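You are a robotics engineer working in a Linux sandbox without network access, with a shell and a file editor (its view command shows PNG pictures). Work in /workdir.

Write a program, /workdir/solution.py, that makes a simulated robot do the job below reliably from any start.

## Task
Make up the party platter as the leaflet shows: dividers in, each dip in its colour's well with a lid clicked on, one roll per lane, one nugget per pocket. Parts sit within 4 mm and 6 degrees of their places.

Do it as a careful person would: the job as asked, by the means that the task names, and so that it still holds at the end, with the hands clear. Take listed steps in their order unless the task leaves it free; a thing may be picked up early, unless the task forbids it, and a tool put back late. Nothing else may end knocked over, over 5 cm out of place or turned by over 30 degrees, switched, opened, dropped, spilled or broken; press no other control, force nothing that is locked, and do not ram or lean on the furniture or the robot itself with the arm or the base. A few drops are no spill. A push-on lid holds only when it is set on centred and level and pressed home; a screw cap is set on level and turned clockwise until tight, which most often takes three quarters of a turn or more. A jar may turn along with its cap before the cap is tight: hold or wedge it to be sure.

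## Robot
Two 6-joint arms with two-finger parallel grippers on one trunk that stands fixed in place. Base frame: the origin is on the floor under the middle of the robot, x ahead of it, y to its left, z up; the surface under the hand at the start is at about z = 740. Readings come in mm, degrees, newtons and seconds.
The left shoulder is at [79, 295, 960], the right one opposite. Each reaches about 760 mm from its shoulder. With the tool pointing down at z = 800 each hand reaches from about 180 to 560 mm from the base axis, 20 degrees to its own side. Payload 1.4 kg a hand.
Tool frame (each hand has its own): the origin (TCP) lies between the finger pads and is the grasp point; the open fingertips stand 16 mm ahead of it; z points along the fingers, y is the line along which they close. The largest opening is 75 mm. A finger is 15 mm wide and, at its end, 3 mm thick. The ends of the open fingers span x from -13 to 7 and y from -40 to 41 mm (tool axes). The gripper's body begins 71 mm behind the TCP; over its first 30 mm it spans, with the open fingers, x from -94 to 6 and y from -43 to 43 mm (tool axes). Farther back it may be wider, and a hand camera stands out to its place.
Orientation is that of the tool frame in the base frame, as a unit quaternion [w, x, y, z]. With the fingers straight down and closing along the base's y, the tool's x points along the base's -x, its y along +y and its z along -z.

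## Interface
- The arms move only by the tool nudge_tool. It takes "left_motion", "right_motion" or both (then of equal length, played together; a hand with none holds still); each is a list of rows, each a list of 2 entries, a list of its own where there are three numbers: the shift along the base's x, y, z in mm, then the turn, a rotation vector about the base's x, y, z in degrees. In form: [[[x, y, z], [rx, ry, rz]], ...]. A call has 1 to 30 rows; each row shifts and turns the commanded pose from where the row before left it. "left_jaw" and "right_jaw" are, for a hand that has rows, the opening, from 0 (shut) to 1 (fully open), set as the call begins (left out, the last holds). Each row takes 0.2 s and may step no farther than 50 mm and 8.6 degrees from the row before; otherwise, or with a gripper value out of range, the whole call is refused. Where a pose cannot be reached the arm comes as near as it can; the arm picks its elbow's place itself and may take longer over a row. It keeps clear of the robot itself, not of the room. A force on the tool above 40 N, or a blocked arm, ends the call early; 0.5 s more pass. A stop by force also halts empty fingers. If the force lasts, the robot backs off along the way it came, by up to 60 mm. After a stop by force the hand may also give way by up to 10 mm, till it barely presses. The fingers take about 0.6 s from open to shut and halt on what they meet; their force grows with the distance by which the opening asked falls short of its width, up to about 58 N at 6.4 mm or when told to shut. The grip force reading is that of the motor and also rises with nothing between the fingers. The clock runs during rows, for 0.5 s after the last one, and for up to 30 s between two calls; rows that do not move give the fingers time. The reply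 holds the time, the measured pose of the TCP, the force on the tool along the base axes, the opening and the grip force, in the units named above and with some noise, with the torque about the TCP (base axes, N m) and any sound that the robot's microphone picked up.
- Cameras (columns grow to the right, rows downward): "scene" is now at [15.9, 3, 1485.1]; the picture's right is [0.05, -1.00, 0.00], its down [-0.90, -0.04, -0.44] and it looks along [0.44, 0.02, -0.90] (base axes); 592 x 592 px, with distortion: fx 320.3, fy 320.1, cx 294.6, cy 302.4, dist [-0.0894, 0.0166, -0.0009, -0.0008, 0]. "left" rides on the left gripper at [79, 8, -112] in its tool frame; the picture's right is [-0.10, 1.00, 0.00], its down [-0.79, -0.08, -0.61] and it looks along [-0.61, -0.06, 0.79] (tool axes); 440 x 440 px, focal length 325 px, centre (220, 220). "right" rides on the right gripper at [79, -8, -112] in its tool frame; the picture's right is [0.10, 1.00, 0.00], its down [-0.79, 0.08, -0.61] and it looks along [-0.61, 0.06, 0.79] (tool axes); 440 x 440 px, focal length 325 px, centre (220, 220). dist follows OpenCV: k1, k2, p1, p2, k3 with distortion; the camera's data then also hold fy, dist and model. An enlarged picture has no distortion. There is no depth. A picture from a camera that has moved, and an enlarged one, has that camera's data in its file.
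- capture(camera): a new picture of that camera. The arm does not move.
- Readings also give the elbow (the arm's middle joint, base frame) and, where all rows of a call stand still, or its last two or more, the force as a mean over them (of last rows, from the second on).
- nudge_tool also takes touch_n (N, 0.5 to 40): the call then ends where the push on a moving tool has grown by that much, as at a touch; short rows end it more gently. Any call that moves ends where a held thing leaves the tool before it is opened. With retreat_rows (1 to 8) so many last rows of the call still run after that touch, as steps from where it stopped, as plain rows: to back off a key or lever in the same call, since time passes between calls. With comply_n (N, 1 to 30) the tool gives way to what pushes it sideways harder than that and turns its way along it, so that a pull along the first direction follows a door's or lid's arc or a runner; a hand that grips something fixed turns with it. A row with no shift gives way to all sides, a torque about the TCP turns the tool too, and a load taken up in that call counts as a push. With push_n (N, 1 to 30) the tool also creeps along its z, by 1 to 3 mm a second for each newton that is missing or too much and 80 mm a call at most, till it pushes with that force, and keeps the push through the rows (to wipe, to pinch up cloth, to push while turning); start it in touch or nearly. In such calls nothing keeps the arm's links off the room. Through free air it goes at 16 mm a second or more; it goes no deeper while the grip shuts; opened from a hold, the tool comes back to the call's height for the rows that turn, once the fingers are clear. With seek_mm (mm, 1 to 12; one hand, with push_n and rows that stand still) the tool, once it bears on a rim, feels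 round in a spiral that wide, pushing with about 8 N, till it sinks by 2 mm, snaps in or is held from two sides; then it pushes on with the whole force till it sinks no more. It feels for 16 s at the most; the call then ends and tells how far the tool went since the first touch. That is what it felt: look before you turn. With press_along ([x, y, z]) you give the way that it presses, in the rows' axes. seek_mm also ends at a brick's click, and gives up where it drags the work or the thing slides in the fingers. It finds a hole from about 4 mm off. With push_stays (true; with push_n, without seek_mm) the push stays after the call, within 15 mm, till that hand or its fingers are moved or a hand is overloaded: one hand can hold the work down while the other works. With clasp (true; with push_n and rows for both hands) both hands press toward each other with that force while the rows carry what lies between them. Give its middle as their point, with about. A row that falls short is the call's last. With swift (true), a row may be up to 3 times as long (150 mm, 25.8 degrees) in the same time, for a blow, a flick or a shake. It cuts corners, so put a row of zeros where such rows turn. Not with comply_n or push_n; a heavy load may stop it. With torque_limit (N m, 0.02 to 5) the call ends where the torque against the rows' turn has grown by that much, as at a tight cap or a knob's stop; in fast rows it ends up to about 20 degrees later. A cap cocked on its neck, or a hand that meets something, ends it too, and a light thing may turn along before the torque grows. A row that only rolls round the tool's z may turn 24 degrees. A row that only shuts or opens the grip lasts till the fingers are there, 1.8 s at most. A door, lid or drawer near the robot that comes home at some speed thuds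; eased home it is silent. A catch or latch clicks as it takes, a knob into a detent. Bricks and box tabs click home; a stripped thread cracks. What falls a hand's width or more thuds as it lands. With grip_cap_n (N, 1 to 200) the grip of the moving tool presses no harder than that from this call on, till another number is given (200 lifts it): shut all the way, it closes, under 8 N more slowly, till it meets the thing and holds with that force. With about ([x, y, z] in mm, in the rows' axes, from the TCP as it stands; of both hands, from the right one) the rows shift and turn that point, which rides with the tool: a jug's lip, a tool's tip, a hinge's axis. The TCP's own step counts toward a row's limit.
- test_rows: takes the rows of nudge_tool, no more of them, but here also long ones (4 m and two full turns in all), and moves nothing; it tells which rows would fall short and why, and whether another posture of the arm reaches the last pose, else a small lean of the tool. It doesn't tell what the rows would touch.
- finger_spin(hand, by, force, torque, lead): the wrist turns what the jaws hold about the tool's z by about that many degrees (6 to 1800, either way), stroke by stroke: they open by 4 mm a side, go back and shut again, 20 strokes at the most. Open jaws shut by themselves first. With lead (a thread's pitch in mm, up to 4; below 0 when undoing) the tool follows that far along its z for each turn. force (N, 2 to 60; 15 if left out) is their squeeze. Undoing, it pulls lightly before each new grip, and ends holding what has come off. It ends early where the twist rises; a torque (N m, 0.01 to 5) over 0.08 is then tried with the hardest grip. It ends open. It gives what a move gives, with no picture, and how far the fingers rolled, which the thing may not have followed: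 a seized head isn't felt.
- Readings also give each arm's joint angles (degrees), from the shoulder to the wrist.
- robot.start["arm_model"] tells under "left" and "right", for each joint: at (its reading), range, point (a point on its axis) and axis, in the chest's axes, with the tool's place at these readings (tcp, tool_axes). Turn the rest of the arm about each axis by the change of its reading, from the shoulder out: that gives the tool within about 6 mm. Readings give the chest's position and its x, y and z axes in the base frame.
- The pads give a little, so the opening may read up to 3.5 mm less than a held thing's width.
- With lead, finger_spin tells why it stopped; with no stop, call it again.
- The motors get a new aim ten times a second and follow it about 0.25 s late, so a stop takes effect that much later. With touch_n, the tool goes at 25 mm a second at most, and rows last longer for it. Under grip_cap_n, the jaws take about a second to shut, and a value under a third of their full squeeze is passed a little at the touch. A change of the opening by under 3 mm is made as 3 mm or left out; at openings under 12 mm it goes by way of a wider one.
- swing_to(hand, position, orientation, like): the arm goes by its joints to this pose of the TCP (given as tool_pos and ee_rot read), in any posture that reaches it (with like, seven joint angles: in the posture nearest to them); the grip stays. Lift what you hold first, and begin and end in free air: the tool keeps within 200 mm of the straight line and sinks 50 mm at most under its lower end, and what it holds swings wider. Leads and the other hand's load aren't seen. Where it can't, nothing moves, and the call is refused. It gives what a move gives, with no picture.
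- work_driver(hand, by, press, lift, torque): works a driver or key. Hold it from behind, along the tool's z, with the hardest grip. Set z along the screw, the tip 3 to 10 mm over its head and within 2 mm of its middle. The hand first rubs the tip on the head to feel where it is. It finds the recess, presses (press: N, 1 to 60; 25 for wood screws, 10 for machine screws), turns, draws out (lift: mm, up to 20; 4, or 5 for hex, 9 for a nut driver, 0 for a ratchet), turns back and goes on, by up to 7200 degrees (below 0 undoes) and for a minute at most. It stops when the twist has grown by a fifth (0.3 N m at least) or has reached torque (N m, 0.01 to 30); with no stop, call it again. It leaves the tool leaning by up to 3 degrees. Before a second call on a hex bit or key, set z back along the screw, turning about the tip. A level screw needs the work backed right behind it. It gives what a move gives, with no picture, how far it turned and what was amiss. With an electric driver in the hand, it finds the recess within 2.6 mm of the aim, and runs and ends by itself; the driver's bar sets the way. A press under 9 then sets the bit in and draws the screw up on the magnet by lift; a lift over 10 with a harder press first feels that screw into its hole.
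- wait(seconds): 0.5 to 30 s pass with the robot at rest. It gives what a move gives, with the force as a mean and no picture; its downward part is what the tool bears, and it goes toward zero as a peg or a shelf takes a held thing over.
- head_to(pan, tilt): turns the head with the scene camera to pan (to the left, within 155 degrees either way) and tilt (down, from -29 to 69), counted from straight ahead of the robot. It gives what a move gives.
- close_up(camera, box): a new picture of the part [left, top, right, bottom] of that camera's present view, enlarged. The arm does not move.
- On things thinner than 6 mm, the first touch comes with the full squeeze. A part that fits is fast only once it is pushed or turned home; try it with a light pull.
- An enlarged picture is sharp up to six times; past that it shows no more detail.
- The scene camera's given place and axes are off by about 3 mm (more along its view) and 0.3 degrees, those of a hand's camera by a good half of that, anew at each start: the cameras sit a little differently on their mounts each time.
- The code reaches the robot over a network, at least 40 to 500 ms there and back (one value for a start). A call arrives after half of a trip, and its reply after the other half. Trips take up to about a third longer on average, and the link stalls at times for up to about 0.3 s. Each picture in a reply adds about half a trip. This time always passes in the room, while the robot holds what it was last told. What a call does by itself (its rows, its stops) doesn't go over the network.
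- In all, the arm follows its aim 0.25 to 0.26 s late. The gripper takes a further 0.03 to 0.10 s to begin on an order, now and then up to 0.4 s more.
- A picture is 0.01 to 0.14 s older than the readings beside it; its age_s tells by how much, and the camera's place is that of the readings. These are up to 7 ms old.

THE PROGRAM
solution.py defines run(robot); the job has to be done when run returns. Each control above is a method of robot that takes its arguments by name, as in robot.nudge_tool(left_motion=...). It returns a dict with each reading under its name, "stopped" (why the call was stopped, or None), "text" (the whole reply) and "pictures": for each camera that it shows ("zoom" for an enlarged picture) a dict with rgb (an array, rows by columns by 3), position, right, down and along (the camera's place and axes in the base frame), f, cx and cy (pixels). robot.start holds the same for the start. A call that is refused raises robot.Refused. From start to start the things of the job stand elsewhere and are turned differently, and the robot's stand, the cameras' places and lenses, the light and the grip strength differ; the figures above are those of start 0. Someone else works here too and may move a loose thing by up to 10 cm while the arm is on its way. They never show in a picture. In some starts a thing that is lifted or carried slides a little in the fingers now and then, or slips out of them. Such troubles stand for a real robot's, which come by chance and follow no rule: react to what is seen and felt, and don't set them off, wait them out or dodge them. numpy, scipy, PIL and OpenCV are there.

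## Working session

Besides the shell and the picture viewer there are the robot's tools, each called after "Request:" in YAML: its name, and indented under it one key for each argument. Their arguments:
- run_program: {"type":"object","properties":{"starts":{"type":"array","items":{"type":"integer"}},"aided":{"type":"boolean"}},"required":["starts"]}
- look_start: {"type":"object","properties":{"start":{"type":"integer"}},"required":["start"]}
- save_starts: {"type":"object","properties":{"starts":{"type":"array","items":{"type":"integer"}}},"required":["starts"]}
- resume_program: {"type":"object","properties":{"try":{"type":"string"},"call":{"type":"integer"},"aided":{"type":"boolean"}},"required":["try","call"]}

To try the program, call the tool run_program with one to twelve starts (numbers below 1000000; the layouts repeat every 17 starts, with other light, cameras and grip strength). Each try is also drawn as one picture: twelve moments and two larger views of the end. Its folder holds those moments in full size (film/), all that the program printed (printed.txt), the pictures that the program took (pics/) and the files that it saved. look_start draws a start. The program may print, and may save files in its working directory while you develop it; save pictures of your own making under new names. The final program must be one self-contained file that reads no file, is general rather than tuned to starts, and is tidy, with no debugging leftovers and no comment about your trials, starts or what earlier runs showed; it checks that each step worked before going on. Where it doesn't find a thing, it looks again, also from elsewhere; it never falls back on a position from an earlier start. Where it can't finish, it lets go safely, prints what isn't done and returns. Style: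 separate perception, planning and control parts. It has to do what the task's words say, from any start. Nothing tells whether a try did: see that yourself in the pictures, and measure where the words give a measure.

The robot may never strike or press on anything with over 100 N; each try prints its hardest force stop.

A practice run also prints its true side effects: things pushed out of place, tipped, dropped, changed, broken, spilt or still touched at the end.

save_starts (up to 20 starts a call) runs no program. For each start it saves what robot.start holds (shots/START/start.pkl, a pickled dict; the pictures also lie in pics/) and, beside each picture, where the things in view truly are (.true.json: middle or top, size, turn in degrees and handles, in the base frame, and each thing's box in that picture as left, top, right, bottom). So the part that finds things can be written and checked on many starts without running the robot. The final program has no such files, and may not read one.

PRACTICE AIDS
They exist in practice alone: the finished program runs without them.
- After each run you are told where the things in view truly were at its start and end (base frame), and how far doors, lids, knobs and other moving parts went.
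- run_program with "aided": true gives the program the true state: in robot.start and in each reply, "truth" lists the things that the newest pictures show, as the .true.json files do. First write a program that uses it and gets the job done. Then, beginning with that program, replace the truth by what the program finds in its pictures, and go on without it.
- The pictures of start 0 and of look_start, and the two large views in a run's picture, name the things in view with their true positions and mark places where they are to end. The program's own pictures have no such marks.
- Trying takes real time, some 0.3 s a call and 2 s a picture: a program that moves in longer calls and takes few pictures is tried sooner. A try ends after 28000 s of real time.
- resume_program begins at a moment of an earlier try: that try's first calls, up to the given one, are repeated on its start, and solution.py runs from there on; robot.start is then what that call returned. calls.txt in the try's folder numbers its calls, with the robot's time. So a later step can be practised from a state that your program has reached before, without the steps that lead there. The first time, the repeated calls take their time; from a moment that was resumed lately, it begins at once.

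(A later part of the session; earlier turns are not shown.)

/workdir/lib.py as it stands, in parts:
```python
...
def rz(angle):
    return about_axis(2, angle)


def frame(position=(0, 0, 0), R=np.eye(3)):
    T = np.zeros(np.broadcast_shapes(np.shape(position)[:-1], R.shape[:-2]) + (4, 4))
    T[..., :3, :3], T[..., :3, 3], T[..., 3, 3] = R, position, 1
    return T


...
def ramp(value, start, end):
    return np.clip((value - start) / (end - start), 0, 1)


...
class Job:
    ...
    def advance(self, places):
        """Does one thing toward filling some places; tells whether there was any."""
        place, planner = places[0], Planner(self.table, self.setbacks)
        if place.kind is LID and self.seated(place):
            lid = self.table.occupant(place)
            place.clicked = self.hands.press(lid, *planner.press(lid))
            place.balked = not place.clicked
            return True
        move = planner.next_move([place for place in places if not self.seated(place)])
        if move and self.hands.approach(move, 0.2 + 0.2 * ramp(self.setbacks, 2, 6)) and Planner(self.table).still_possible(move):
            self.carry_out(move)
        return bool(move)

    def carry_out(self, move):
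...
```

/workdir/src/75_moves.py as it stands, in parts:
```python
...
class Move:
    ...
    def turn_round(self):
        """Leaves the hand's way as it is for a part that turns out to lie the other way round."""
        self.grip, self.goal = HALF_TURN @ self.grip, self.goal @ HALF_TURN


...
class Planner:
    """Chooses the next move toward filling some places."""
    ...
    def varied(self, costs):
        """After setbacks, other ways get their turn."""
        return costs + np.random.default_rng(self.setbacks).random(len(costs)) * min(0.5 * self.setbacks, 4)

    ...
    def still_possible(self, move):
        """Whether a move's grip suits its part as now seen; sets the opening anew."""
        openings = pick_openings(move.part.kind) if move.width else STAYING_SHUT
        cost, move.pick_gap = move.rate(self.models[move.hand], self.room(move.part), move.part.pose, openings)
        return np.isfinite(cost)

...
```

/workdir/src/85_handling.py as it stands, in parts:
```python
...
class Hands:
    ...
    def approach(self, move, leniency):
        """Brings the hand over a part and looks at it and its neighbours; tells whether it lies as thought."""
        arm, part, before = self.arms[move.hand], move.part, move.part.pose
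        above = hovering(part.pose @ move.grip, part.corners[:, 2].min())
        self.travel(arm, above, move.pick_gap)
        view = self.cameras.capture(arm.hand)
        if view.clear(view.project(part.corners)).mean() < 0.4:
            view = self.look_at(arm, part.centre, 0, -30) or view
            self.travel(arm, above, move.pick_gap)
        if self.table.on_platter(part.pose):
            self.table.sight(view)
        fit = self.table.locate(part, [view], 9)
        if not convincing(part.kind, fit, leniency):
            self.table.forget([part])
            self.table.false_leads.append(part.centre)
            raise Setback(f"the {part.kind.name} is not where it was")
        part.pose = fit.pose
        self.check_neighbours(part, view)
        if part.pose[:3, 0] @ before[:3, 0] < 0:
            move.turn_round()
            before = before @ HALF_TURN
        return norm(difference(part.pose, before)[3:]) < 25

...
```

```bash
cd /workdir; python3 - <<'EOF'
import sys; sys.path[:0]=['dev']; from ed import *
sub('75',"        self.grip, self.goal = HALF_TURN @ self.grip, self.goal @ HALF_TURN\n","        self.grip, self.goal = frame(R=rz(180)) @ self.grip, self.goal @ frame(R=rz(180))\n")
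sub('85',"before = before @ HALF_TURN","before = before @ frame(R=rz(180))")
sub('90','''        if move and self.hands.approach(move, 0.2 + 0.2 * ramp(self.setbacks, 2, 6)) and Planner(self.table).still_possible(move):
            self.carry_out(move)
        return bool(move)
''','''        if not move:
            return False
        if self.hands.approach(move, 0.2 + 0.2 * ramp(self.setbacks, 2, 6)) and Planner(self.table).still_possible(move):
            self.carry_out(move)
        else:
            self.setbacks += 0.5
        return True
''')
sub('75',"np.random.default_rng(self.setbacks)","np.random.default_rng(int(2 * self.setbacks))")
EOF
./build.sh dev/trace.py; cat src/80_arm.py; cat src/30_parts.py | sed -n 36,110p
```

```text
# ======================================================================================
# Control: one arm
# ======================================================================================

class Setback(Exception):
    """A step did not go as planned; the job looks again and tries anew."""


class Arm:
    """Moves one arm to true poses, making up for its errors and for the friction in its joints."""
    STILL = [[0.0, 0.0, 0.0], [0.0, 0.0, 0.0]]
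    FRICTION = np.array([0.1, 0.3, 0.1, 0.14, 0.15, 0.14])     # how far a joint's aim leads it while it turns
    CHANCE = np.array([0.3, 0.2, 0.55, 0.55, 0.3, 0.3])        # the share of a joint's miss that will not recur
    JAMMED = 4.0

    def __init__(self, robot, hand, calibration):
        self.robot, self.hand, self.calibration = robot, hand, calibration
        self.reply, self.lead, self.heard = robot.start, np.zeros(6), ""

    @property
    def model(self):
        return self.calibration.arm(self.hand)

    @property
    def joints(self):
        """The joints' readings, refined by that of the tool's position, which is finer."""
        q = np.delete(self.reply[self.hand + "_joint angles"], 2)
        tool, *nudged = forward(self.hand, q + np.vstack([np.zeros(6), np.eye(6) / 10]))[:, :3, 3]
        J = (nudged - tool).T * 10
        return q + J.T @ np.linalg.solve(J @ J.T + 2 * np.eye(3), self.reply[self.hand + "_tool_pos"] - tool)

    @property
    def pose(self):
        return self.model.true_pose(self.joints)

    @property
    def gap(self):
        return float(self.reply[self.hand + "_finger_gap"])

    @property
    def grips(self):
        return self.gap > 1.2

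    @property
    def clicked(self):
        return "snap" in self.heard or "click" in self.heard

    def call(self, rows, **options):
        try:
            self.reply = self.robot.nudge_tool(**{self.hand + "_motion": rows}, **options)
        except self.robot.Refused as refusal:
            raise Setback(f"a move of the {self.hand} arm was refused: {refusal}") from refusal
        self.heard += str(self.reply.get("heard") or "")

    def send(self, rows, gap=None, **options):
        if gap is not None:
            options[self.hand + "_jaw"] = float(np.clip(gap / FULL_GAP, 0, 1))
        for first in range(0, len(rows), 30):
            self.call(rows[first:first + 30], **options)
            if self.reply["stopped"] or "out of reach" in self.reply["text"]:
                self.lead = np.zeros(6)
                raise Setback(f"the {self.hand} arm was stopped: {self.reply['stopped'] or 'out of reach'}")

    def follow(self, path, speed, gap=None, rest=2):
        """Takes the arm through a list of joint angles, at most `speed` mm in a row, and lets it come to rest."""
        if np.isnan(path).any():
            raise Setback(f"the {self.hand} arm does not reach")
        q, lead = self.joints, self.lead
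        aims = [q + lead]
        for target in path:
            lead = lead + ramp(abs(target - q), 0.03, 0.15) * (self.FRICTION * np.sign(target - q) - lead)
            aims += [q + lead] * (len(aims) == 1 and len(path) > 1) + [target + lead]
            q = target
        poses = [forward(self.hand, aims[0])]
        for a, b in zip(aims, aims[1:]):
            shift, turn = np.linalg.norm(difference(forward(self.hand, b), poses[-1]).reshape(2, 3), axis=1)
            count = int(max(shift, turn * 3, turn * speed / 7, abs(b - a)[2] * 7) / speed) + 1
            poses += list(forward(self.hand, np.linspace(a, b, count + 1)[1:]))
        rows = [difference(b, a).reshape(2, 3).tolist() for a, b in zip(poses, poses[1:])]
        self.send(rows + [self.STILL] * rest, gap)
        self.lead = lead + self.CHANCE * np.clip(q - self.joints, -1.5, 1.5)

    def line_to(self, goal):
        """The joint angles along a straight line to a pose."""
        model, here = self.model, self.pose
        way = difference(goal, here)
        count = int(max(norm(way[:3]) / 6, norm(way[3:]) / 2)) + 1
        return np.array([model.joints(changed(here, way * k / count)) for k in range(1, count + 1)])

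    def glide(self, goal, speed=7.0, rest=2):
        self.follow(self.line_to(goal), speed, rest=rest)

    def above(self, goal, way=UP):
        return float((self.pose - goal)[:3, 3] @ way)

    def back_off(self, goal, rest=2):
        """Rises to a pose, even if the command has sunk far beyond what the tool was pressing on."""
        for _ in range(5):
            self.glide(goal, rest=rest)
            if self.above(goal) > -8:
                return
        raise Setback(f"the {self.hand} hand does not come free")

    def come_down(self, goal, way, entry, points, tolerance):
        """Comes down on a pose in stages, each of which makes up for the miss of the one before.

        It passes the height `entry` only once some points of the tool are in line within a tolerance,
        and it stops where the tool is held up. Tells whether it got there.
        """
        for height in (15, 9, 5.5, 3.5, 3, 2.5, 2.5, 2.5, 2.5):
            self.glide(shifted(goal, way * (entry + height)), 7 if height > 10 else 3)
            off = np.cross(apply(self.pose, points) - apply(goal, points), way)
            if height < 4 and np.linalg.norm(off, axis=1).max() < tolerance:
                break
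        for height in np.linspace(entry, 0, int(entry / 7) + 3)[1:]:
            for _ in range(2):
                self.glide(shifted(goal, way * height), 3)
                if self.above(goal, way) < height + (self.JAMMED if height else 1.5):
                    break
            if self.above(goal, way) > height + self.JAMMED:
                return False
        return True

    def set_gap(self, gap):
        self.send([self.STILL] * 6, gap)

    def trim_gap(self, gap):
        """Sets the opening closely; a small change goes by way of a narrower one."""
        if 0.7 < abs(self.gap - gap) < JAW_STEP + 0.5:
            self.set_gap(gap - 2.5 * JAW_STEP)
        if abs(self.gap - gap) > 0.7:
            self.set_gap(gap)

    def shut(self, force):
        self.send([self.STILL] * 9, 0, grip_cap_n=force)

    def push_down(self, force, **options):
        self.call([self.STILL] * 10, push_n=force, press_along=[0, 0, -1], **options)
        self.lead = np.zeros(6)

    def feel_in(self):
        """Feels round for the opening on whose rim the load stands."""
        self.push_down(9, seek_mm=3.5)


class Kind:
    """A sort of part. Its frame lies in its middle, with x along its length and z up."""
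    name: str
    count: int
    half: np.ndarray
    hull: np.ndarray
    sole: tuple                # half the length and half the width of what it stands on
    grip_force: float
    entry: float               # how high above its place it meets the place's walls
    near_enough: tuple         # how many mm and degrees from its place it may seem to be
    round: bool = False
    outline: np.ndarray = None     # of a piece of food
    give: float = 0.0          # by how much a soft one may be squeezed in the grip

    @property
    def food(self):
        return self.outline is not None


def lathe(*rings, count=16):
    return np.vstack([circle(count) * radius + UP * z for radius, z in rings])


def roll_shape(*half_section):
    section = np.vstack([half_section, np.multiply(half_section, (-1, 1))])
    return np.vstack([np.c_[np.full(len(section), x), section * size]
                      for x, size in ((-49.8, 0.74), (-45.1, 1), (45.1, 1), (49.8, 0.74))])


# A roll as the fingers meet it, and as it is seen, with its flanks sagging.
ROLL_HULL = roll_shape((0, 11.4), (6.4, 10.7), (10.6, 8.5), (13.3, 5.1), (14.2, 0), (13.3, -5.1), (10.6, -8.5), (6.4, -10.7), (0, -11.4))
ROLL_OUTLINE = roll_shape((4, 10.4), (10.2, 6.7), (15, -1.5), (14.3, -7), (9, -11.4))

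# A nugget as it is seen, crumbs and all.
NUGGET_OUTLINE = np.array([
    [4, 0, 11], [-5.5, 3.5, 11], [1, -7, 10.5], [6.5, 6, 9.5], [-13, -1.5, 11.5], [12, -5.5, 10], [-4.5, 11, 9.5],
    [15, 4, 7.5], [7.5, -13, 9], [6.5, 13, 6.5], [-14.5, -7.5, 9], [0.5, -17.5, 6.5], [16.5, 11.5, 4],
    [-20.5, 4, 4], [18.5, -16, 4.5], [-1, 19.5, 3.5], [-17.5, -15.5, 2], [7.5, -18.5, 3], [10.5, 17, 3],
    [25.5, -9, 3], [-9, 17.5, 2.5], [23, 12.5, -1], [-23.5, 3.5, -3], [6.5, 18.5, 2], [-22, -13, 0], [-24, 0, 1],
    [23.5, -11, -7], [-5, 18, -3], [-15.5, -14.5, -10], [23, 9, -8], [5.5, -19, -2], [-22.5, -6.5, -9],
    [24, -10, -8.5], [-9.5, 16, -4.5], [-3.5, -16, -8.5], [21.5, 14.5, -7], [-23, 3, -9], [15, -16, -6],
    [-7.5, -12.5, -11.5], [-13, 3.5, -10], [3, 8, -10.5], [7, -1, -11], [-2.5, 2.5, -11]])
NUGGET_HULL = NUGGET_OUTLINE * [0.98, 0.93, 0.96]

DIVIDER = Kind("divider", 2, np.array([120, 2, 19.0]), block([120, 2, 19]), (120, 2), 45, 21, (3.8, 3))
CUP = Kind("dip", 3, np.array([25.5, 25.5, 16]), lathe((20, -16), (25.5, 16), count=32), (20, 20), 10, 10.5, (4, 8), round=True)
LID = Kind("lid", 3, np.array([28.7, 28.7, 4.4]), lathe((28.7, -4.4), (28.7, 4.4)), (28, 28), 10, 6, (2.6, 4), round=True)
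ROLL = Kind("roll", 6, np.array([50.3, 14.3, 11.5]), ROLL_HULL, (47, 5), 2.5, 9, (3.0, 4.2), outline=ROLL_OUTLINE, give=4.0)
NUGGET = Kind("nugget", 6, np.array([24.3, 17.8, 11]), NUGGET_HULL, (15, 11), 6.5, 7, (2.5, 4.2), outline=NUGGET_OUTLINE)
SAUCE_RADIUS, SAUCE_LEVEL, CUP_LIP = 23.3, 11.0, (24.2, 25.6)
ON_EDGE = 45.0                                     # a nugget that slants more than this stands on its edge
ROLL_LEAN = 28.0                                   # a roll beside a board may lean on it by this much, unseen
LID_INNER, LID_OVERLAP = 26.1, 6.0
DIVIDER_RIDGE = 119.4, 2.0, 16.5                   # where a divider's ends and its top edge show
CLIP_RAIL = box((-110, -8, -19), (110, 8, -6))     # holds the clips in which a divider stands at first

LEAFLET_STEPS = [(DIVIDER, SLOTS), (CUP, WELLS), (LID, WELLS), (ROLL, LANES), (NUGGET, POCKETS)]


@dataclass(eq=False)
class Part:
    kind: Kind
    pose: np.ndarray
    hue: float = 0.0           # of a dip's sauce

    @property
    def centre(self):
        return self.pose[:3, 3]

    @property
    def corners(self):
        return apply(self.pose, self.kind.hull)


@dataclass(eq=False)
```

Request:
run_program:
  starts: [86,146,163,161,155,158,162,153,156,160,165,168]
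  aided: true

```text
start 86: the simulator could not run this start; take another

start 146: the program ran to its end; ended at 1905 s after 817 calls; force stops 0; side effects: none; picture: runs/039_start146/film.png
truly, at the start (base frame, mm): party platter middle [450.0, 34.0, 755.0], turned -90.0 degrees; platter divider middle [433.0, -354.0, 767.0], turned -90.0 degrees; platter divider middle [433.0, -400.0, 767.0], turned -90.0 degrees; golden spring roll middle [300.0, 401.0, 760.0], turned -87.0 degrees; golden spring roll middle [358.0, 407.0, 760.0], turned -92.0 degrees; golden spring roll middle [416.0, 401.0, 760.0], turned -89.0 degrees; golden spring roll middle [474.0, 407.0, 760.0], turned -93.0 degrees; golden spring roll middle [532.0, 401.0, 760.0], turned -88.0 degrees; golden spring roll middle [618.0, 489.0, 758.0], turned -119.0 degrees; golden nugget middle [286.0, 274.0, 759.0], turned -74.0 degrees; golden nugget middle [358.0, 278.0, 759.0], turned -96.0 degrees; golden nugget middle [416.0, 270.0, 759.0], turned 92.0 degrees; golden nugget middle [474.0, 278.0, 759.0], turned -87.0 degrees; golden nugget middle [632.0, 368.0, 754.0], turned -92.0 degrees; golden nugget middle [630.0, 299.0, 756.0], turned 89.0 degrees; chilli dip cup middle [423.0, -200.0, 764.0], turned -90.0 degrees
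truly, at the end (base frame, mm): party platter middle [450.0, 34.0, 755.0], turned -90.0 degrees; platter divider middle [450.0, 76.0, 765.0], turned -90.0 degrees; platter divider middle [450.0, -9.0, 765.0], turned -90.0 degrees; golden spring roll middle [470.0, 140.0, 758.0], turned -90.0 degrees; golden spring roll middle [510.0, 140.0, 758.0], turned -90.0 degrees; golden spring roll middle [547.0, 139.0, 758.0], turned -91.0 degrees; golden spring roll middle [430.0, 139.0, 758.0], turned -90.0 degrees; golden spring roll middle [390.0, 140.0, 758.0], turned -90.0 degrees; golden spring roll middle [352.0, 139.0, 758.0], turned -90.0 degrees; golden nugget middle [528.0, -103.0, 757.0], turned -179.0 degrees; golden nugget middle [374.0, -102.0, 757.0], turned -177.0 degrees; golden nugget middle [530.0, -44.0, 757.0], turned 176.0 degrees; golden nugget middle [452.0, -102.0, 757.0], turned 0.0 degrees; golden nugget middle [451.0, -45.0, 757.0], turned -179.0 degrees; golden nugget middle [372.0, -43.0, 757.0], turned -2.0 degrees; chilli dip cup middle [372.0, 33.0, 762.0], turned -88.0 degrees
The platter is made up.

start 163: the program ran to its end; ended at 2089 s after 882 calls; force stops 0; side effects: none; picture: runs/039_start163/film.png
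truly, at the start (base frame, mm): party platter middle [450.0, 34.0, 755.0], turned -90.0 degrees; platter divider middle [433.0, -354.0, 767.0], turned -90.0 degrees; platter divider middle [433.0, -400.0, 767.0], turned -90.0 degrees; golden spring roll middle [300.0, 401.0, 760.0], turned -87.0 degrees; golden spring roll middle [358.0, 407.0, 760.0], turned -92.0 degrees; golden spring roll middle [416.0, 401.0, 760.0], turned -89.0 degrees; golden spring roll middle [474.0, 407.0, 760.0], turned -93.0 degrees; golden spring roll middle [532.0, 401.0, 760.0], turned -88.0 degrees; golden spring roll middle [618.0, 489.0, 758.0], turned -119.0 degrees; golden nugget middle [286.0, 274.0, 759.0], turned -74.0 degrees; golden nugget middle [358.0, 278.0, 759.0], turned -96.0 degrees; golden nugget middle [416.0, 270.0, 759.0], turned 92.0 degrees; golden nugget middle [474.0, 278.0, 759.0], turned -87.0 degrees; golden nugget middle [630.0, 299.0, 756.0], turned 89.0 degrees; chilli dip cup middle [423.0, -200.0, 764.0], turned -90.0 degrees; mustard dip cup middle [518.0, -200.0, 764.0], turned -90.0 degrees
truly, at the end (base frame, mm): party platter middle [450.0, 34.0, 755.0], turned -90.0 degrees; platter divider middle [450.0, 76.0, 765.0], turned -90.0 degrees; platter divider middle [451.0, -8.0, 765.0], turned -90.0 degrees; golden spring roll middle [468.0, 139.0, 758.0], turned -90.0 degrees; golden spring roll middle [509.0, 141.0, 758.0], turned -90.0 degrees; golden spring roll middle [547.0, 141.0, 758.0], turned -91.0 degrees; golden spring roll middle [430.0, 139.0, 758.0], turned -91.0 degrees; golden spring roll middle [392.0, 138.0, 758.0], turned -91.0 degrees; golden spring roll middle [353.0, 139.0, 758.0], turned -90.0 degrees; golden nugget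 middle [531.0, -103.0, 757.0], turned 178.0 degrees; golden nugget middle [373.0, -102.0, 757.0], turned -178.0 degrees; golden nugget middle [451.0, -102.0, 757.0], turned -178.0 degrees; golden nugget middle [529.0, -46.0, 757.0], turned 1.0 degrees; golden nugget middle [449.0, -43.0, 757.0], turned -179.0 degrees; golden nugget middle [373.0, -43.0, 757.0], turned -1.0 degrees; chilli dip cup middle [372.0, 33.0, 762.0], turned -88.0 degrees
The platter is made up.

start 161: the program ran to its end; ended at 1788 s after 801 calls; force stops 0; side effects: none; picture: runs/039_start161/film.png
truly, at the start (base frame, mm): party platter middle [400.0, 34.0, 755.0], turned -90.0 degrees; platter divider middle [395.0, -343.0, 767.0], turned -90.0 degrees; platter divider middle [395.0, -389.0, 767.0], turned -90.0 degrees; golden spring roll middle [250.0, 401.0, 760.0], turned -87.0 degrees; golden spring roll middle [308.0, 407.0, 760.0], turned -92.0 degrees; golden spring roll middle [366.0, 401.0, 760.0], turned -89.0 degrees; golden spring roll middle [375.0, 492.0, 753.0], turned 0.0 degrees; golden spring roll middle [493.0, 469.0, 760.0], turned 85.0 degrees; golden spring roll middle [582.0, 425.0, 753.0], turned -90.0 degrees; golden nugget middle [250.0, 270.0, 759.0], turned -85.0 degrees; golden nugget middle [308.0, 278.0, 759.0], turned -96.0 degrees; golden nugget middle [366.0, 270.0, 759.0], turned 92.0 degrees; golden nugget middle [429.0, 381.0, 759.0], turned 159.0 degrees; golden nugget middle [633.0, 299.0, 751.0], turned -97.0 degrees; golden nugget middle [562.0, 306.0, 759.0], turned 83.0 degrees; chilli dip cup middle [385.0, -189.0, 764.0], turned -90.0 degrees
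truly, at the end (base frame, mm): party platter middle [400.0, 34.0, 755.0], turned -90.0 degrees; platter divider middle [400.0, -8.0, 765.0], turned -90.0 degrees; platter divider middle [399.0, 76.0, 765.0], turned -90.0 degrees; golden spring roll middle [460.0, 140.0, 758.0], turned -89.0 degrees; golden spring roll middle [418.0, 139.0, 758.0], turned -91.0 degrees; golden spring roll middle [498.0, 140.0, 758.0], turned -91.0 degrees; golden spring roll middle [340.0, 139.0, 758.0], turned -91.0 degrees; golden spring roll middle [379.0, 140.0, 758.0], turned 90.0 degrees; golden spring roll middle [302.0, 139.0, 758.0], turned -91.0 degrees; golden nugget middle [322.0, -101.0, 757.0], turned 1.0 degrees; golden nugget middle [477.0, -43.0, 757.0], turned -178.0 degrees; golden nugget middle [400.0, -45.0, 757.0], turned -179.0 degrees; golden nugget middle [480.0, -101.0, 757.0], turned -178.0 degrees; golden nugget middle [322.0, -44.0, 757.0], turned 0.0 degrees; golden nugget middle [401.0, -101.0, 757.0], turned 0.0 degrees; chilli dip cup middle [321.0, 34.0, 762.0], turned -91.0 degrees
The platter is made up.

start 155: the program ran to its end; ended at 3803 s after 1482 calls; force stops 0; side effects: none; picture: runs/039_start155/film.png
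truly, at the start (base frame, mm): party platter middle [350.0, 34.0, 755.0], turned -90.0 degrees; platter divider middle [345.0, -343.0, 767.0], turned -90.0 degrees; platter divider middle [345.0, -389.0, 767.0], turned -90.0 degrees; golden spring roll middle [200.0, 401.0, 760.0], turned -87.0 degrees; golden spring roll middle [258.0, 407.0, 760.0], turned -92.0 degrees; golden spring roll middle [316.0, 401.0, 760.0], turned -89.0 degrees; golden spring roll middle [374.0, 407.0, 760.0], turned -93.0 degrees; golden spring roll middle [434.0, 466.0, 760.0], turned -78.0 degrees; golden spring roll middle [494.0, 471.0, 760.0], turned -86.0 degrees; golden nugget middle [200.0, 270.0, 759.0], turned -85.0 degrees; golden nugget middle [258.0, 278.0, 759.0], turned -96.0 degrees; golden nugget middle [316.0, 270.0, 759.0], turned 92.0 degrees; golden nugget middle [374.0, 278.0, 759.0], turned -87.0 degrees; golden nugget middle [462.0, 269.0, 759.0], turned 19.0 degrees; golden nugget middle [628.0, 313.0, 751.0], turned 85.0 degrees; chilli dip cup middle [335.0, -189.0, 764.0], turned -90.0 degrees
truly, at the end (base frame, mm): party platter middle [351.0, 35.0, 755.0], turned -90.0 degrees; platter divider middle [350.0, -7.0, 765.0], turned -90.0 degrees; platter divider middle [351.0, 76.0, 765.0], turned -90.0 degrees; golden spring roll middle [251.0, 141.0, 758.0], turned -91.0 degrees; golden spring roll middle [290.0, 142.0, 758.0], turned -91.0 degrees; golden spring roll middle [448.0, 141.0, 758.0], turned -91.0 degrees; golden spring roll middle [370.0, 141.0, 758.0], turned -90.0 degrees; golden spring roll middle [330.0, 140.0, 758.0], turned -90.0 degrees; golden spring roll middle [410.0, 141.0, 758.0], turned -90.0 degrees; golden nugget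 middle [272.0, -42.0, 757.0], turned 177.0 degrees; golden nugget middle [351.0, -102.0, 757.0], turned -179.0 degrees; golden nugget middle [429.0, -44.0, 757.0], turned -177.0 degrees; golden nugget middle [273.0, -103.0, 757.0], turned -2.0 degrees; golden nugget middle [428.0, -101.0, 757.0], turned -3.0 degrees; golden nugget middle [349.0, -41.0, 757.0], turned 179.0 degrees; chilli dip cup middle [272.0, 34.0, 762.0], turned -90.0 degrees
Giving up: the right arm does not reach
Not done: dip 2
Not done: lid 2

start 158: the program ran to its end; ended at 1742 s after 800 calls; force stops 0; side effects: none; picture: runs/039_start158/film.png
truly, at the start (base frame, mm): party platter middle [342.0, 49.0, 755.0], turned -89.0 degrees; platter divider middle [345.0, -343.0, 767.0], turned -90.0 degrees; platter divider middle [345.0, -389.0, 767.0], turned -90.0 degrees; golden spring roll middle [179.0, 472.0, 760.0], turned 108.0 degrees; golden spring roll middle [241.0, 430.0, 760.0], turned -88.0 degrees; golden spring roll middle [299.0, 428.0, 760.0], turned -85.0 degrees; golden spring roll middle [356.0, 438.0, 760.0], turned -89.0 degrees; golden spring roll middle [415.0, 435.0, 760.0], turned -84.0 degrees; golden spring roll middle [531.0, 482.0, 752.0], turned 119.0 degrees; golden nugget middle [191.0, 290.0, 759.0], turned -81.0 degrees; golden nugget middle [249.0, 302.0, 759.0], turned -92.0 degrees; golden nugget middle [307.0, 297.0, 759.0], turned 96.0 degrees; golden nugget middle [365.0, 309.0, 759.0], turned -83.0 degrees; golden nugget middle [472.0, 347.0, 759.0], turned -7.0 degrees; golden nugget middle [563.0, 337.0, 751.0], turned 159.0 degrees; chilli dip cup middle [335.0, -189.0, 764.0], turned -90.0 degrees
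truly, at the end (base frame, mm): party platter middle [342.0, 49.0, 755.0], turned -89.0 degrees; platter divider middle [342.0, 7.0, 765.0], turned -89.0 degrees; platter divider middle [341.0, 91.0, 765.0], turned -89.0 degrees; golden spring roll middle [240.0, 152.0, 758.0], turned 90.0 degrees; golden spring roll middle [321.0, 154.0, 758.0], turned -89.0 degrees; golden spring roll middle [399.0, 155.0, 758.0], turned -89.0 degrees; golden spring roll middle [361.0, 154.0, 758.0], turned -90.0 degrees; golden spring roll middle [438.0, 156.0, 758.0], turned -90.0 degrees; golden spring roll middle [281.0, 152.0, 758.0], turned 90.0 degrees; golden nugget middle [264.0, -30.0, 757.0], turned 0.0 degrees; golden nugget middle [343.0, -29.0, 757.0], turned -176.0 degrees; golden nugget middle [265.0, -88.0, 757.0], turned -176.0 degrees; golden nugget middle [346.0, -86.0, 757.0], turned 1.0 degrees; golden nugget middle [424.0, -85.0, 757.0], turned 0.0 degrees; golden nugget middle [422.0, -28.0, 757.0], turned 179.0 degrees; chilli dip cup middle [264.0, 47.0, 762.0], turned -88.0 degrees
The platter is made up.

start 162: the program ran to its end; ended at 1911 s after 877 calls; force stops 0; side effects: none; picture: runs/039_start162/film.png
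truly, at the start (base frame, mm): party platter middle [400.0, -16.0, 755.0], turned -90.0 degrees; platter divider middle [389.0, -405.0, 767.0], turned -88.0 degrees; platter divider middle [391.0, -451.0, 767.0], turned -88.0 degrees; golden spring roll middle [299.0, 443.0, 752.0], turned -1.0 degrees; golden spring roll middle [304.0, 357.0, 760.0], turned -92.0 degrees; golden spring roll middle [362.0, 351.0, 760.0], turned -89.0 degrees; golden spring roll middle [420.0, 357.0, 760.0], turned -93.0 degrees; golden spring roll middle [478.0, 351.0, 760.0], turned -88.0 degrees; golden spring roll middle [536.0, 357.0, 760.0], turned -91.0 degrees; golden nugget middle [237.0, 309.0, 759.0], turned 138.0 degrees; golden nugget middle [294.0, 236.0, 759.0], turned -1.0 degrees; golden nugget middle [362.0, 220.0, 759.0], turned 92.0 degrees; golden nugget middle [420.0, 228.0, 759.0], turned -87.0 degrees; golden nugget middle [564.0, 242.0, 759.0], turned -162.0 degrees; golden nugget middle [768.0, 246.0, 751.0], turned 137.0 degrees; chilli dip cup middle [373.0, -252.0, 764.0], turned -88.0 degrees
truly, at the end (base frame, mm): party platter middle [400.0, -16.0, 755.0], turned -90.0 degrees; platter divider middle [399.0, 26.0, 765.0], turned -90.0 degrees; platter divider middle [400.0, -58.0, 765.0], turned -90.0 degrees; golden spring roll middle [301.0, 89.0, 758.0], turned -91.0 degrees; golden spring roll middle [419.0, 90.0, 758.0], turned -90.0 degrees; golden spring roll middle [497.0, 89.0, 758.0], turned -91.0 degrees; golden spring roll middle [340.0, 89.0, 758.0], turned -91.0 degrees; golden spring roll middle [381.0, 88.0, 758.0], turned -90.0 degrees; golden spring roll middle [460.0, 89.0, 758.0], turned -90.0 degrees; golden nugget middle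 [400.0, -95.0, 757.0], turned -3.0 degrees; golden nugget middle [479.0, -93.0, 757.0], turned -179.0 degrees; golden nugget middle [478.0, -151.0, 757.0], turned -1.0 degrees; golden nugget middle [324.0, -152.0, 757.0], turned -1.0 degrees; golden nugget middle [401.0, -154.0, 757.0], turned -178.0 degrees; golden nugget middle [321.0, -94.0, 757.0], turned -179.0 degrees; chilli dip cup middle [322.0, -17.0, 762.0], turned -88.0 degrees
The platter is made up.

start 153: the program ran to its end; ended at 2013 s after 810 calls; force stops 0; side effects: none; picture: runs/039_start153/film.png
truly, at the start (base frame, mm): party platter middle [350.0, -16.0, 755.0], turned -90.0 degrees; platter divider middle [345.0, -393.0, 767.0], turned -90.0 degrees; platter divider middle [345.0, -439.0, 767.0], turned -90.0 degrees; golden spring roll middle [178.0, 400.0, 760.0], turned 90.0 degrees; golden spring roll middle [239.0, 393.0, 760.0], turned 90.0 degrees; golden spring roll middle [316.0, 351.0, 760.0], turned -89.0 degrees; golden spring roll middle [374.0, 357.0, 760.0], turned -93.0 degrees; golden spring roll middle [432.0, 351.0, 760.0], turned -88.0 degrees; golden spring roll middle [490.0, 357.0, 760.0], turned -91.0 degrees; golden nugget middle [217.0, 282.0, 759.0], turned -3.0 degrees; golden nugget middle [254.0, 195.0, 759.0], turned -100.0 degrees; golden nugget middle [316.0, 220.0, 759.0], turned 92.0 degrees; golden nugget middle [374.0, 228.0, 759.0], turned -87.0 degrees; golden nugget middle [626.0, 237.0, 751.0], turned -133.0 degrees; golden nugget middle [490.0, 228.0, 759.0], turned -94.0 degrees; chilli dip cup middle [335.0, -239.0, 764.0], turned -90.0 degrees
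truly, at the end (base frame, mm): party platter middle [350.0, -16.0, 755.0], turned -90.0 degrees; platter divider middle [351.0, -58.0, 765.0], turned -90.0 degrees; platter divider middle [351.0, 26.0, 765.0], turned -90.0 degrees; golden spring roll middle [251.0, 88.0, 758.0], turned -90.0 degrees; golden spring roll middle [408.0, 89.0, 758.0], turned 90.0 degrees; golden spring roll middle [369.0, 90.0, 758.0], turned -91.0 degrees; golden spring roll middle [291.0, 89.0, 758.0], turned -90.0 degrees; golden spring roll middle [329.0, 91.0, 758.0], turned -90.0 degrees; golden spring roll middle [449.0, 89.0, 758.0], turned -91.0 degrees; golden nugget middle [350.0, -95.0, 757.0], turned -176.0 degrees; golden nugget middle [428.0, -153.0, 757.0], turned -180.0 degrees; golden nugget middle [428.0, -94.0, 757.0], turned -178.0 degrees; golden nugget middle [273.0, -152.0, 757.0], turned 1.0 degrees; golden nugget middle [273.0, -95.0, 757.0], turned -2.0 degrees; golden nugget middle [349.0, -152.0, 757.0], turned 179.0 degrees; chilli dip cup middle [272.0, -17.0, 762.0], turned -90.0 degrees
The platter is made up.

start 156: the program ran to its end; ended at 1947 s after 815 calls; force stops 0; side effects: none; picture: runs/039_start156/film.png
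truly, at the start (base frame, mm): party platter middle [365.0, -75.0, 755.0], turned -91.0 degrees; platter divider middle [327.0, -462.0, 767.0], turned -91.0 degrees; platter divider middle [326.0, -508.0, 767.0], turned -91.0 degrees; golden spring roll middle [200.0, 301.0, 760.0], turned -87.0 degrees; golden spring roll middle [258.0, 307.0, 760.0], turned -92.0 degrees; golden spring roll middle [316.0, 301.0, 760.0], turned -89.0 degrees; golden spring roll middle [374.0, 307.0, 760.0], turned -93.0 degrees; golden spring roll middle [432.0, 301.0, 760.0], turned -88.0 degrees; golden spring roll middle [490.0, 307.0, 760.0], turned -91.0 degrees; golden nugget middle [200.0, 170.0, 759.0], turned -85.0 degrees; golden nugget middle [258.0, 178.0, 759.0], turned -96.0 degrees; golden nugget middle [316.0, 170.0, 759.0], turned 92.0 degrees; golden nugget middle [388.0, 147.0, 759.0], turned -63.0 degrees; golden nugget middle [617.0, 183.0, 751.0], turned 11.0 degrees; golden nugget middle [479.0, 198.0, 759.0], turned 156.0 degrees; chilli dip cup middle [353.0, -317.0, 764.0], turned -93.0 degrees
truly, at the end (base frame, mm): party platter middle [365.0, -75.0, 755.0], turned -91.0 degrees; platter divider middle [365.0, -33.0, 765.0], turned -91.0 degrees; platter divider middle [365.0, -116.0, 765.0], turned -91.0 degrees; golden spring roll middle [267.0, 32.0, 758.0], turned -91.0 degrees; golden spring roll middle [426.0, 30.0, 758.0], turned -90.0 degrees; golden spring roll middle [384.0, 31.0, 758.0], turned -91.0 degrees; golden spring roll middle [346.0, 30.0, 758.0], turned -90.0 degrees; golden spring roll middle [307.0, 30.0, 758.0], turned -91.0 degrees; golden spring roll middle [465.0, 28.0, 758.0], turned -90.0 degrees; golden nugget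 middle [287.0, -151.0, 757.0], turned -179.0 degrees; golden nugget middle [442.0, -211.0, 757.0], turned -178.0 degrees; golden nugget middle [362.0, -211.0, 757.0], turned 0.0 degrees; golden nugget middle [286.0, -211.0, 757.0], turned -1.0 degrees; golden nugget middle [366.0, -153.0, 757.0], turned -2.0 degrees; golden nugget middle [443.0, -155.0, 757.0], turned -3.0 degrees; chilli dip cup middle [287.0, -75.0, 762.0], turned -94.0 degrees
The platter is made up.

start 160: the program ran to its end; ended at 2109 s after 887 calls; force stops 0; side effects: none; picture: runs/039_start160/film.png
truly, at the start (base frame, mm): party platter middle [463.0, -53.0, 755.0], turned -91.0 degrees; platter divider middle [445.0, -443.0, 767.0], turned -90.0 degrees; platter divider middle [445.0, -489.0, 767.0], turned -90.0 degrees; golden spring roll middle [293.0, 340.0, 760.0], turned -88.0 degrees; golden spring roll middle [351.0, 346.0, 760.0], turned -93.0 degrees; golden spring roll middle [409.0, 339.0, 760.0], turned -90.0 degrees; golden spring roll middle [467.0, 344.0, 760.0], turned -94.0 degrees; golden spring roll middle [539.0, 376.0, 760.0], turned 96.0 degrees; golden spring roll middle [627.0, 333.0, 758.0], turned 151.0 degrees; golden nugget middle [292.0, 209.0, 759.0], turned -86.0 degrees; golden nugget middle [350.0, 217.0, 759.0], turned -97.0 degrees; golden nugget middle [408.0, 208.0, 759.0], turned 91.0 degrees; golden nugget middle [468.0, 200.0, 759.0], turned 89.0 degrees; golden nugget middle [524.0, 207.0, 759.0], turned 85.0 degrees; golden nugget middle [598.0, 230.0, 759.0], turned 11.0 degrees; chilli dip cup middle [435.0, -289.0, 764.0], turned -90.0 degrees
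truly, at the end (base frame, mm): party platter middle [463.0, -53.0, 755.0], turned -91.0 degrees; platter divider middle [464.0, -11.0, 765.0], turned -91.0 degrees; platter divider middle [462.0, -95.0, 765.0], turned -91.0 degrees; golden spring roll middle [447.0, 53.0, 758.0], turned -91.0 degrees; golden spring roll middle [563.0, 50.0, 758.0], turned -92.0 degrees; golden spring roll middle [525.0, 51.0, 758.0], turned -92.0 degrees; golden spring roll middle [484.0, 51.0, 758.0], turned -91.0 degrees; golden spring roll middle [406.0, 53.0, 758.0], turned 88.0 degrees; golden spring roll middle [367.0, 57.0, 758.0], turned 88.0 degrees; golden nugget middle [539.0, -190.0, 757.0], turned -180.0 degrees; golden nugget middle [459.0, -190.0, 757.0], turned -177.0 degrees; golden nugget middle [383.0, -188.0, 757.0], turned -179.0 degrees; golden nugget middle [540.0, -134.0, 757.0], turned -5.0 degrees; golden nugget middle [383.0, -130.0, 757.0], turned 178.0 degrees; golden nugget middle [463.0, -130.0, 757.0], turned -5.0 degrees; chilli dip cup middle [385.0, -52.0, 762.0], turned -94.0 degrees
The platter is made up.

start 165: the program ran to its end; ended at 1981 s after 893 calls; force stops 0; side effects: none; picture: runs/039_start165/film.png
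truly, at the start (base frame, mm): party platter middle [440.0, -22.0, 755.0], turned -89.0 degrees; platter divider middle [390.0, -408.0, 767.0], turned -90.0 degrees; platter divider middle [390.0, -454.0, 767.0], turned -90.0 degrees; golden spring roll middle [226.0, 399.0, 760.0], turned 99.0 degrees; golden spring roll middle [306.0, 413.0, 760.0], turned -91.0 degrees; golden spring roll middle [350.0, 353.0, 760.0], turned -90.0 degrees; golden spring roll middle [399.0, 391.0, 760.0], turned 92.0 degrees; golden spring roll middle [466.0, 352.0, 760.0], turned -89.0 degrees; golden spring roll middle [524.0, 358.0, 760.0], turned -92.0 degrees; golden nugget middle [233.0, 223.0, 759.0], turned -86.0 degrees; golden nugget middle [291.0, 231.0, 759.0], turned -97.0 degrees; golden nugget middle [354.0, 247.0, 759.0], turned 89.0 degrees; golden nugget middle [407.0, 230.0, 759.0], turned -88.0 degrees; golden nugget middle [489.0, 200.0, 759.0], turned -84.0 degrees; golden nugget middle [654.0, 242.0, 751.0], turned -153.0 degrees; chilli dip cup middle [382.0, -254.0, 764.0], turned -90.0 degrees
truly, at the end (base frame, mm): party platter middle [440.0, -22.0, 755.0], turned -89.0 degrees; platter divider middle [441.0, -63.0, 765.0], turned -89.0 degrees; platter divider middle [439.0, 21.0, 765.0], turned -89.0 degrees; golden spring roll middle [378.0, 85.0, 758.0], turned 91.0 degrees; golden spring roll middle [340.0, 84.0, 758.0], turned -90.0 degrees; golden spring roll middle [459.0, 85.0, 758.0], turned -90.0 degrees; golden spring roll middle [498.0, 85.0, 758.0], turned 90.0 degrees; golden spring roll middle [538.0, 85.0, 758.0], turned -89.0 degrees; golden spring roll middle [418.0, 84.0, 758.0], turned -89.0 degrees; golden nugget middle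 [522.0, -157.0, 757.0], turned 179.0 degrees; golden nugget middle [444.0, -157.0, 757.0], turned -176.0 degrees; golden nugget middle [442.0, -99.0, 757.0], turned -176.0 degrees; golden nugget middle [521.0, -97.0, 757.0], turned -178.0 degrees; golden nugget middle [363.0, -159.0, 757.0], turned 3.0 degrees; golden nugget middle [364.0, -101.0, 757.0], turned -177.0 degrees; chilli dip cup middle [363.0, -23.0, 762.0], turned -90.0 degrees
The platter is made up.

start 168: the simulator could not run this start; take another
```

```bash
cd /workdir; grep -v "^  held\|look" runs/039_start155/out.txt | cut -c1-170 | sed -n '12,110p'
```

```text
  down #91 8 miss [ 0.3  0.1 -0.3  0.2 -0.1 -0.1] 
  shut 2.9 57.9
  down #108 9 miss [-0.4 -0.1  0.9 -0.1 -0.0  0.0] 
  put #113 (64, 64) [ 0.6  0.2  0.3] [ 1.0  0.4] ERR [ 1.5 -1.5  0.3] yaw -0 tilt 0
#120 survey [2, 3, 3, 6, 6]
#120 t252 MOVE r dip(197,-185)->(428,32) c0.3 y0 t0 l0 a0 g51/66/60
  seen #125 [-1.6  3.3  0.9  1.0  0.7  0.0] (65, 72) 
  down #133 8 miss [ 1.7 -0.1  9.1 -0.6  0.2  0.1] JAM
#133 SETBACK the fingers do not get down beside the dip (65, 72)
  gone #138 [('dip', array([ 195.9, -182.2,  764.6]))]
#138 survey [2, 3, 3, 6, 6]
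#138 t290 MOVE r dip(216,-207)->(428,32) c0.5 y0 t0 l0 a0 g51/66/60
  seen #140 [-2.2  2.1 -0.2  1.3 -0.8 -0.1] (76, 83) 
  down #148 8 miss [-1.0 -1.0 -1.2  0.0  0.3  0.1] 
  shut 49.7 7.1
  down #160 7 miss [-0.1 -0.4  0.0  0.0  0.2 -0.0] 
  put #163 (96, 107) [-1.1  0.7  0.7] [ 1.5  1.2] 
#163 t345 MOVE r dip(510,-230)->(350,33) c0.2 y120 t-5 l0 a0 g50/65/59
  seen #166 [ 5.3 -2.6  2.7 -1.8 -8.7  0.3] (91, 93) 
  down #175 9 miss [-0.1 -0.5 -0.7 -0.0 -0.0  0.0] 
  shut 49.7 12.1
#178 SETBACK the right arm was stopped: stopped in row 8 (right hand): the held thing left the tool; the commanded pose is now the measured one (91, 93)
#185 survey [2, 2, 3, 6, 6]
#209 t469 MOVE r dip(336,-189)->(272,33) c0.0 y90 t0 l0 a0 g51/66/60
  seen #211 [-1.6  0.3  0.9  0.0 -1.6 -0.2] (119, 119) ERR [-0.1 -0.6  0.5] yaw 0 tilt 0
  down #219 8 miss [-0.8 -0.3 -1.0 -0.2  0.3  0.1] 
  shut 49.7 11.7
  down #230 7 miss [ 0.1 -1.2  0.1 -0.4 -0.0  0.1] 
  put #233 (119, 119) [-0.8 -1.0  1.1] [ 1.7  0.8] ERR [ 1.2 -2.0  1.1] yaw 0 tilt 0
#233 SETBACK no dip is found that can be put in (119, 119)
#238 survey [2, 2, 3, 6, 6]
#260 t584 MOVE l dip(327,39)->(351,33) c0.4 y60 t5 l0 a0 g50/65/59
#265 SETBACK the dip is not where it was (19, 67)
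#270 survey [2, 2, 3, 6, 6]
#292 t684 MOVE r dip(318,40)->(350,33) c0.5 y30 t0 l0 a0 g50/65/59
  seen #294 [-2.8 11.9  1.3 -4.0 -7.3  0.2] (20, 62) 
#294 t673 MOVE l dip(315,52)->(350,33) c1.2 y-120 t-5 l0 a0 g50/59/59
#298 SETBACK the dip is not where it was (9, 53)
#302 survey [2, 2, 3, 6, 6]
#324 t766 MOVE l dip(327,40)->(350,33) c0.1 y60 t0 l0 a0 g50/65/59
#328 SETBACK the dip is not where it was (11, 72)
#332 survey [2, 2, 3, 6, 6]
#354 t854 MOVE l dip(320,36)->(350,33) c0.6 y30 t-5 l0 a0 g50/65/59
#359 SETBACK the dip is not where it was (18, 81)
#363 survey [2, 2, 3, 6, 6]
#387 t942 MOVE l dip(476,-40)->(350,33) c1.5 y-45 t25 l0 a0 g51/66/60
  seen #392 [  0.6   0.4   9.2   6.7   2.9  12.5] (26, 82) 
  down #401 9 miss [-0.6  0.6  0.4  0.2  0.1  0.1] 
  shut 0.0 0.0
#403 SETBACK the fingers missed the dip (26, 82)
#409 survey [2, 3, 3, 6, 6]
#409 t1011 MOVE l dip(475,-41)->(350,33) c1.5 y-60 t25 l0 a0 g50/65/59
#412 SETBACK the dip is not where it was (21, 80)
#417 survey [2, 2, 3, 6, 6]
#441 t1099 MOVE r dip(501,-37)->(350,33) c1.0 y15 t20 l0 a0 g50/65/59
  seen #443 [-0.6 -4.4 -0.3  1.6  2.0 -0.3] (43, 87) 
  down #452 7 miss [ 1.1  0.2 -0.1  0.1 -0.2 -0.1] 
  shut 54.0 14.0
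#454 SETBACK the fingers missed the dip (43, 87)
  gone #460 [('dip', array([501.3, -41.9, 755.8]))]
#460 survey [2, 2, 3, 6, 6]
#482 t1192 MOVE l dip(326,39)->(350,33) c0.4 y-120 t15 l0 a0 g50/65/59
  seen #487 [-5.1  1.3 -0.9 -5.7  0.4 -0.0] (18, 57) 
  down #496 8 miss [ 0.5 -0.8  0.7 -0.2 -0.1 -0.1] 
  shut 0.0 0.0
#498 SETBACK the fingers missed the dip (18, 57)
  gone #504 [('dip', array([ 321.4,   40.9,  772.0]))]
#504 survey [2, 2, 3, 6, 6]
#526 t1334 MOVE r dip(326,39)->(350,33) c0.2 y60 t10 l0 a0 g50/65/59
#528 SETBACK the dip is not where it was (18, 70)
#533 survey [2, 2, 3, 6, 6]
#557 SETBACK no dip is found that can be put in (22, 46)
#562 survey [2, 3, 3, 6, 6]
#562 SETBACK no dip is found that can be put in (22, 46)
#565 survey [2, 3, 3, 6, 6]
#565 t1434 MOVE r lid(337,-277)->(428,33) c0.7 y120 t0 l0 a0 g56/71/62
  seen #567 [-3.9  2.7  1.3  0.9  0.3 -0.0] (120, 120) 
  down #575 6 miss [-0.3 -0.0 -0.4  0.2  0.0  0.0] 
  shut 56.5 14.2
  down #587 7 miss [-0.0  0.1  0.2 -0.0  0.1  0.0] 
  put #590 (118, 120) [ 0.1  0.6  0.6] [ 0.9  0.6] 
  down #600 6 miss [-0.3 -0.7 -1.3 -0.1  0.0 -0.1] 
  push 12 None [ 0.1 -1.0 -2.7 -0.8  0.1 -0.1] [4.2, -2.0, 9.6]  
  push 22 snap [ 0.3 -0.2 -2.7 -0.9  0.3 -0.0] [-0.5, 2.9, 18.7]  
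#605 t1538 MOVE l dip(238,26)->(450,350)* c2.5 y0 t0 l0 a0 g51/56/60
#607 SETBACK the dip is not where it was (17, 58)
#611 survey [2, 2, 3, 6, 6]
#633 t1624 MOVE r lid(431,-275)->(272,32) c0.3 y30 t0 l0 a0 g56/71/62
  seen #635 [-0.8  0.1 -0.7  0.7  0.3 -0.1] (117, 120) 
  down #642 7 miss [-1.2 -0.5 -0.9  0.1  0.2  0.0] 
  shut 56.5 11.7
  down #652 6 miss [ 0.4  0.8 -0.0  0.0  0.0 -0.1] 
  put #655 (118, 120) [-1.3 -0.3  0.6] [ 1.5  0.8] 
  down #664 6 miss [ 0.4 -0.7 -0.5  0.1  0.0 -0.2] 
  push 12 None [ 1.2 -2.3 -4.0 -0.8 -0.3 -0.0] [1.4, -0.8, 12.3]  
  push 22 snap [ 0.1  0.0 -2.2 -0.5  0.3  0.1] [0.0, 4.2, 22.1]  
  gone #673 [('dip', array([ 330.2,   32.4,  772.9]))]
#673 survey [2, 2, 3, 6, 6]
#673 t1720 MOVE l roll(315,399)->(448,139) c1.0 y180 t0 l0 a0 g28/44/33
```

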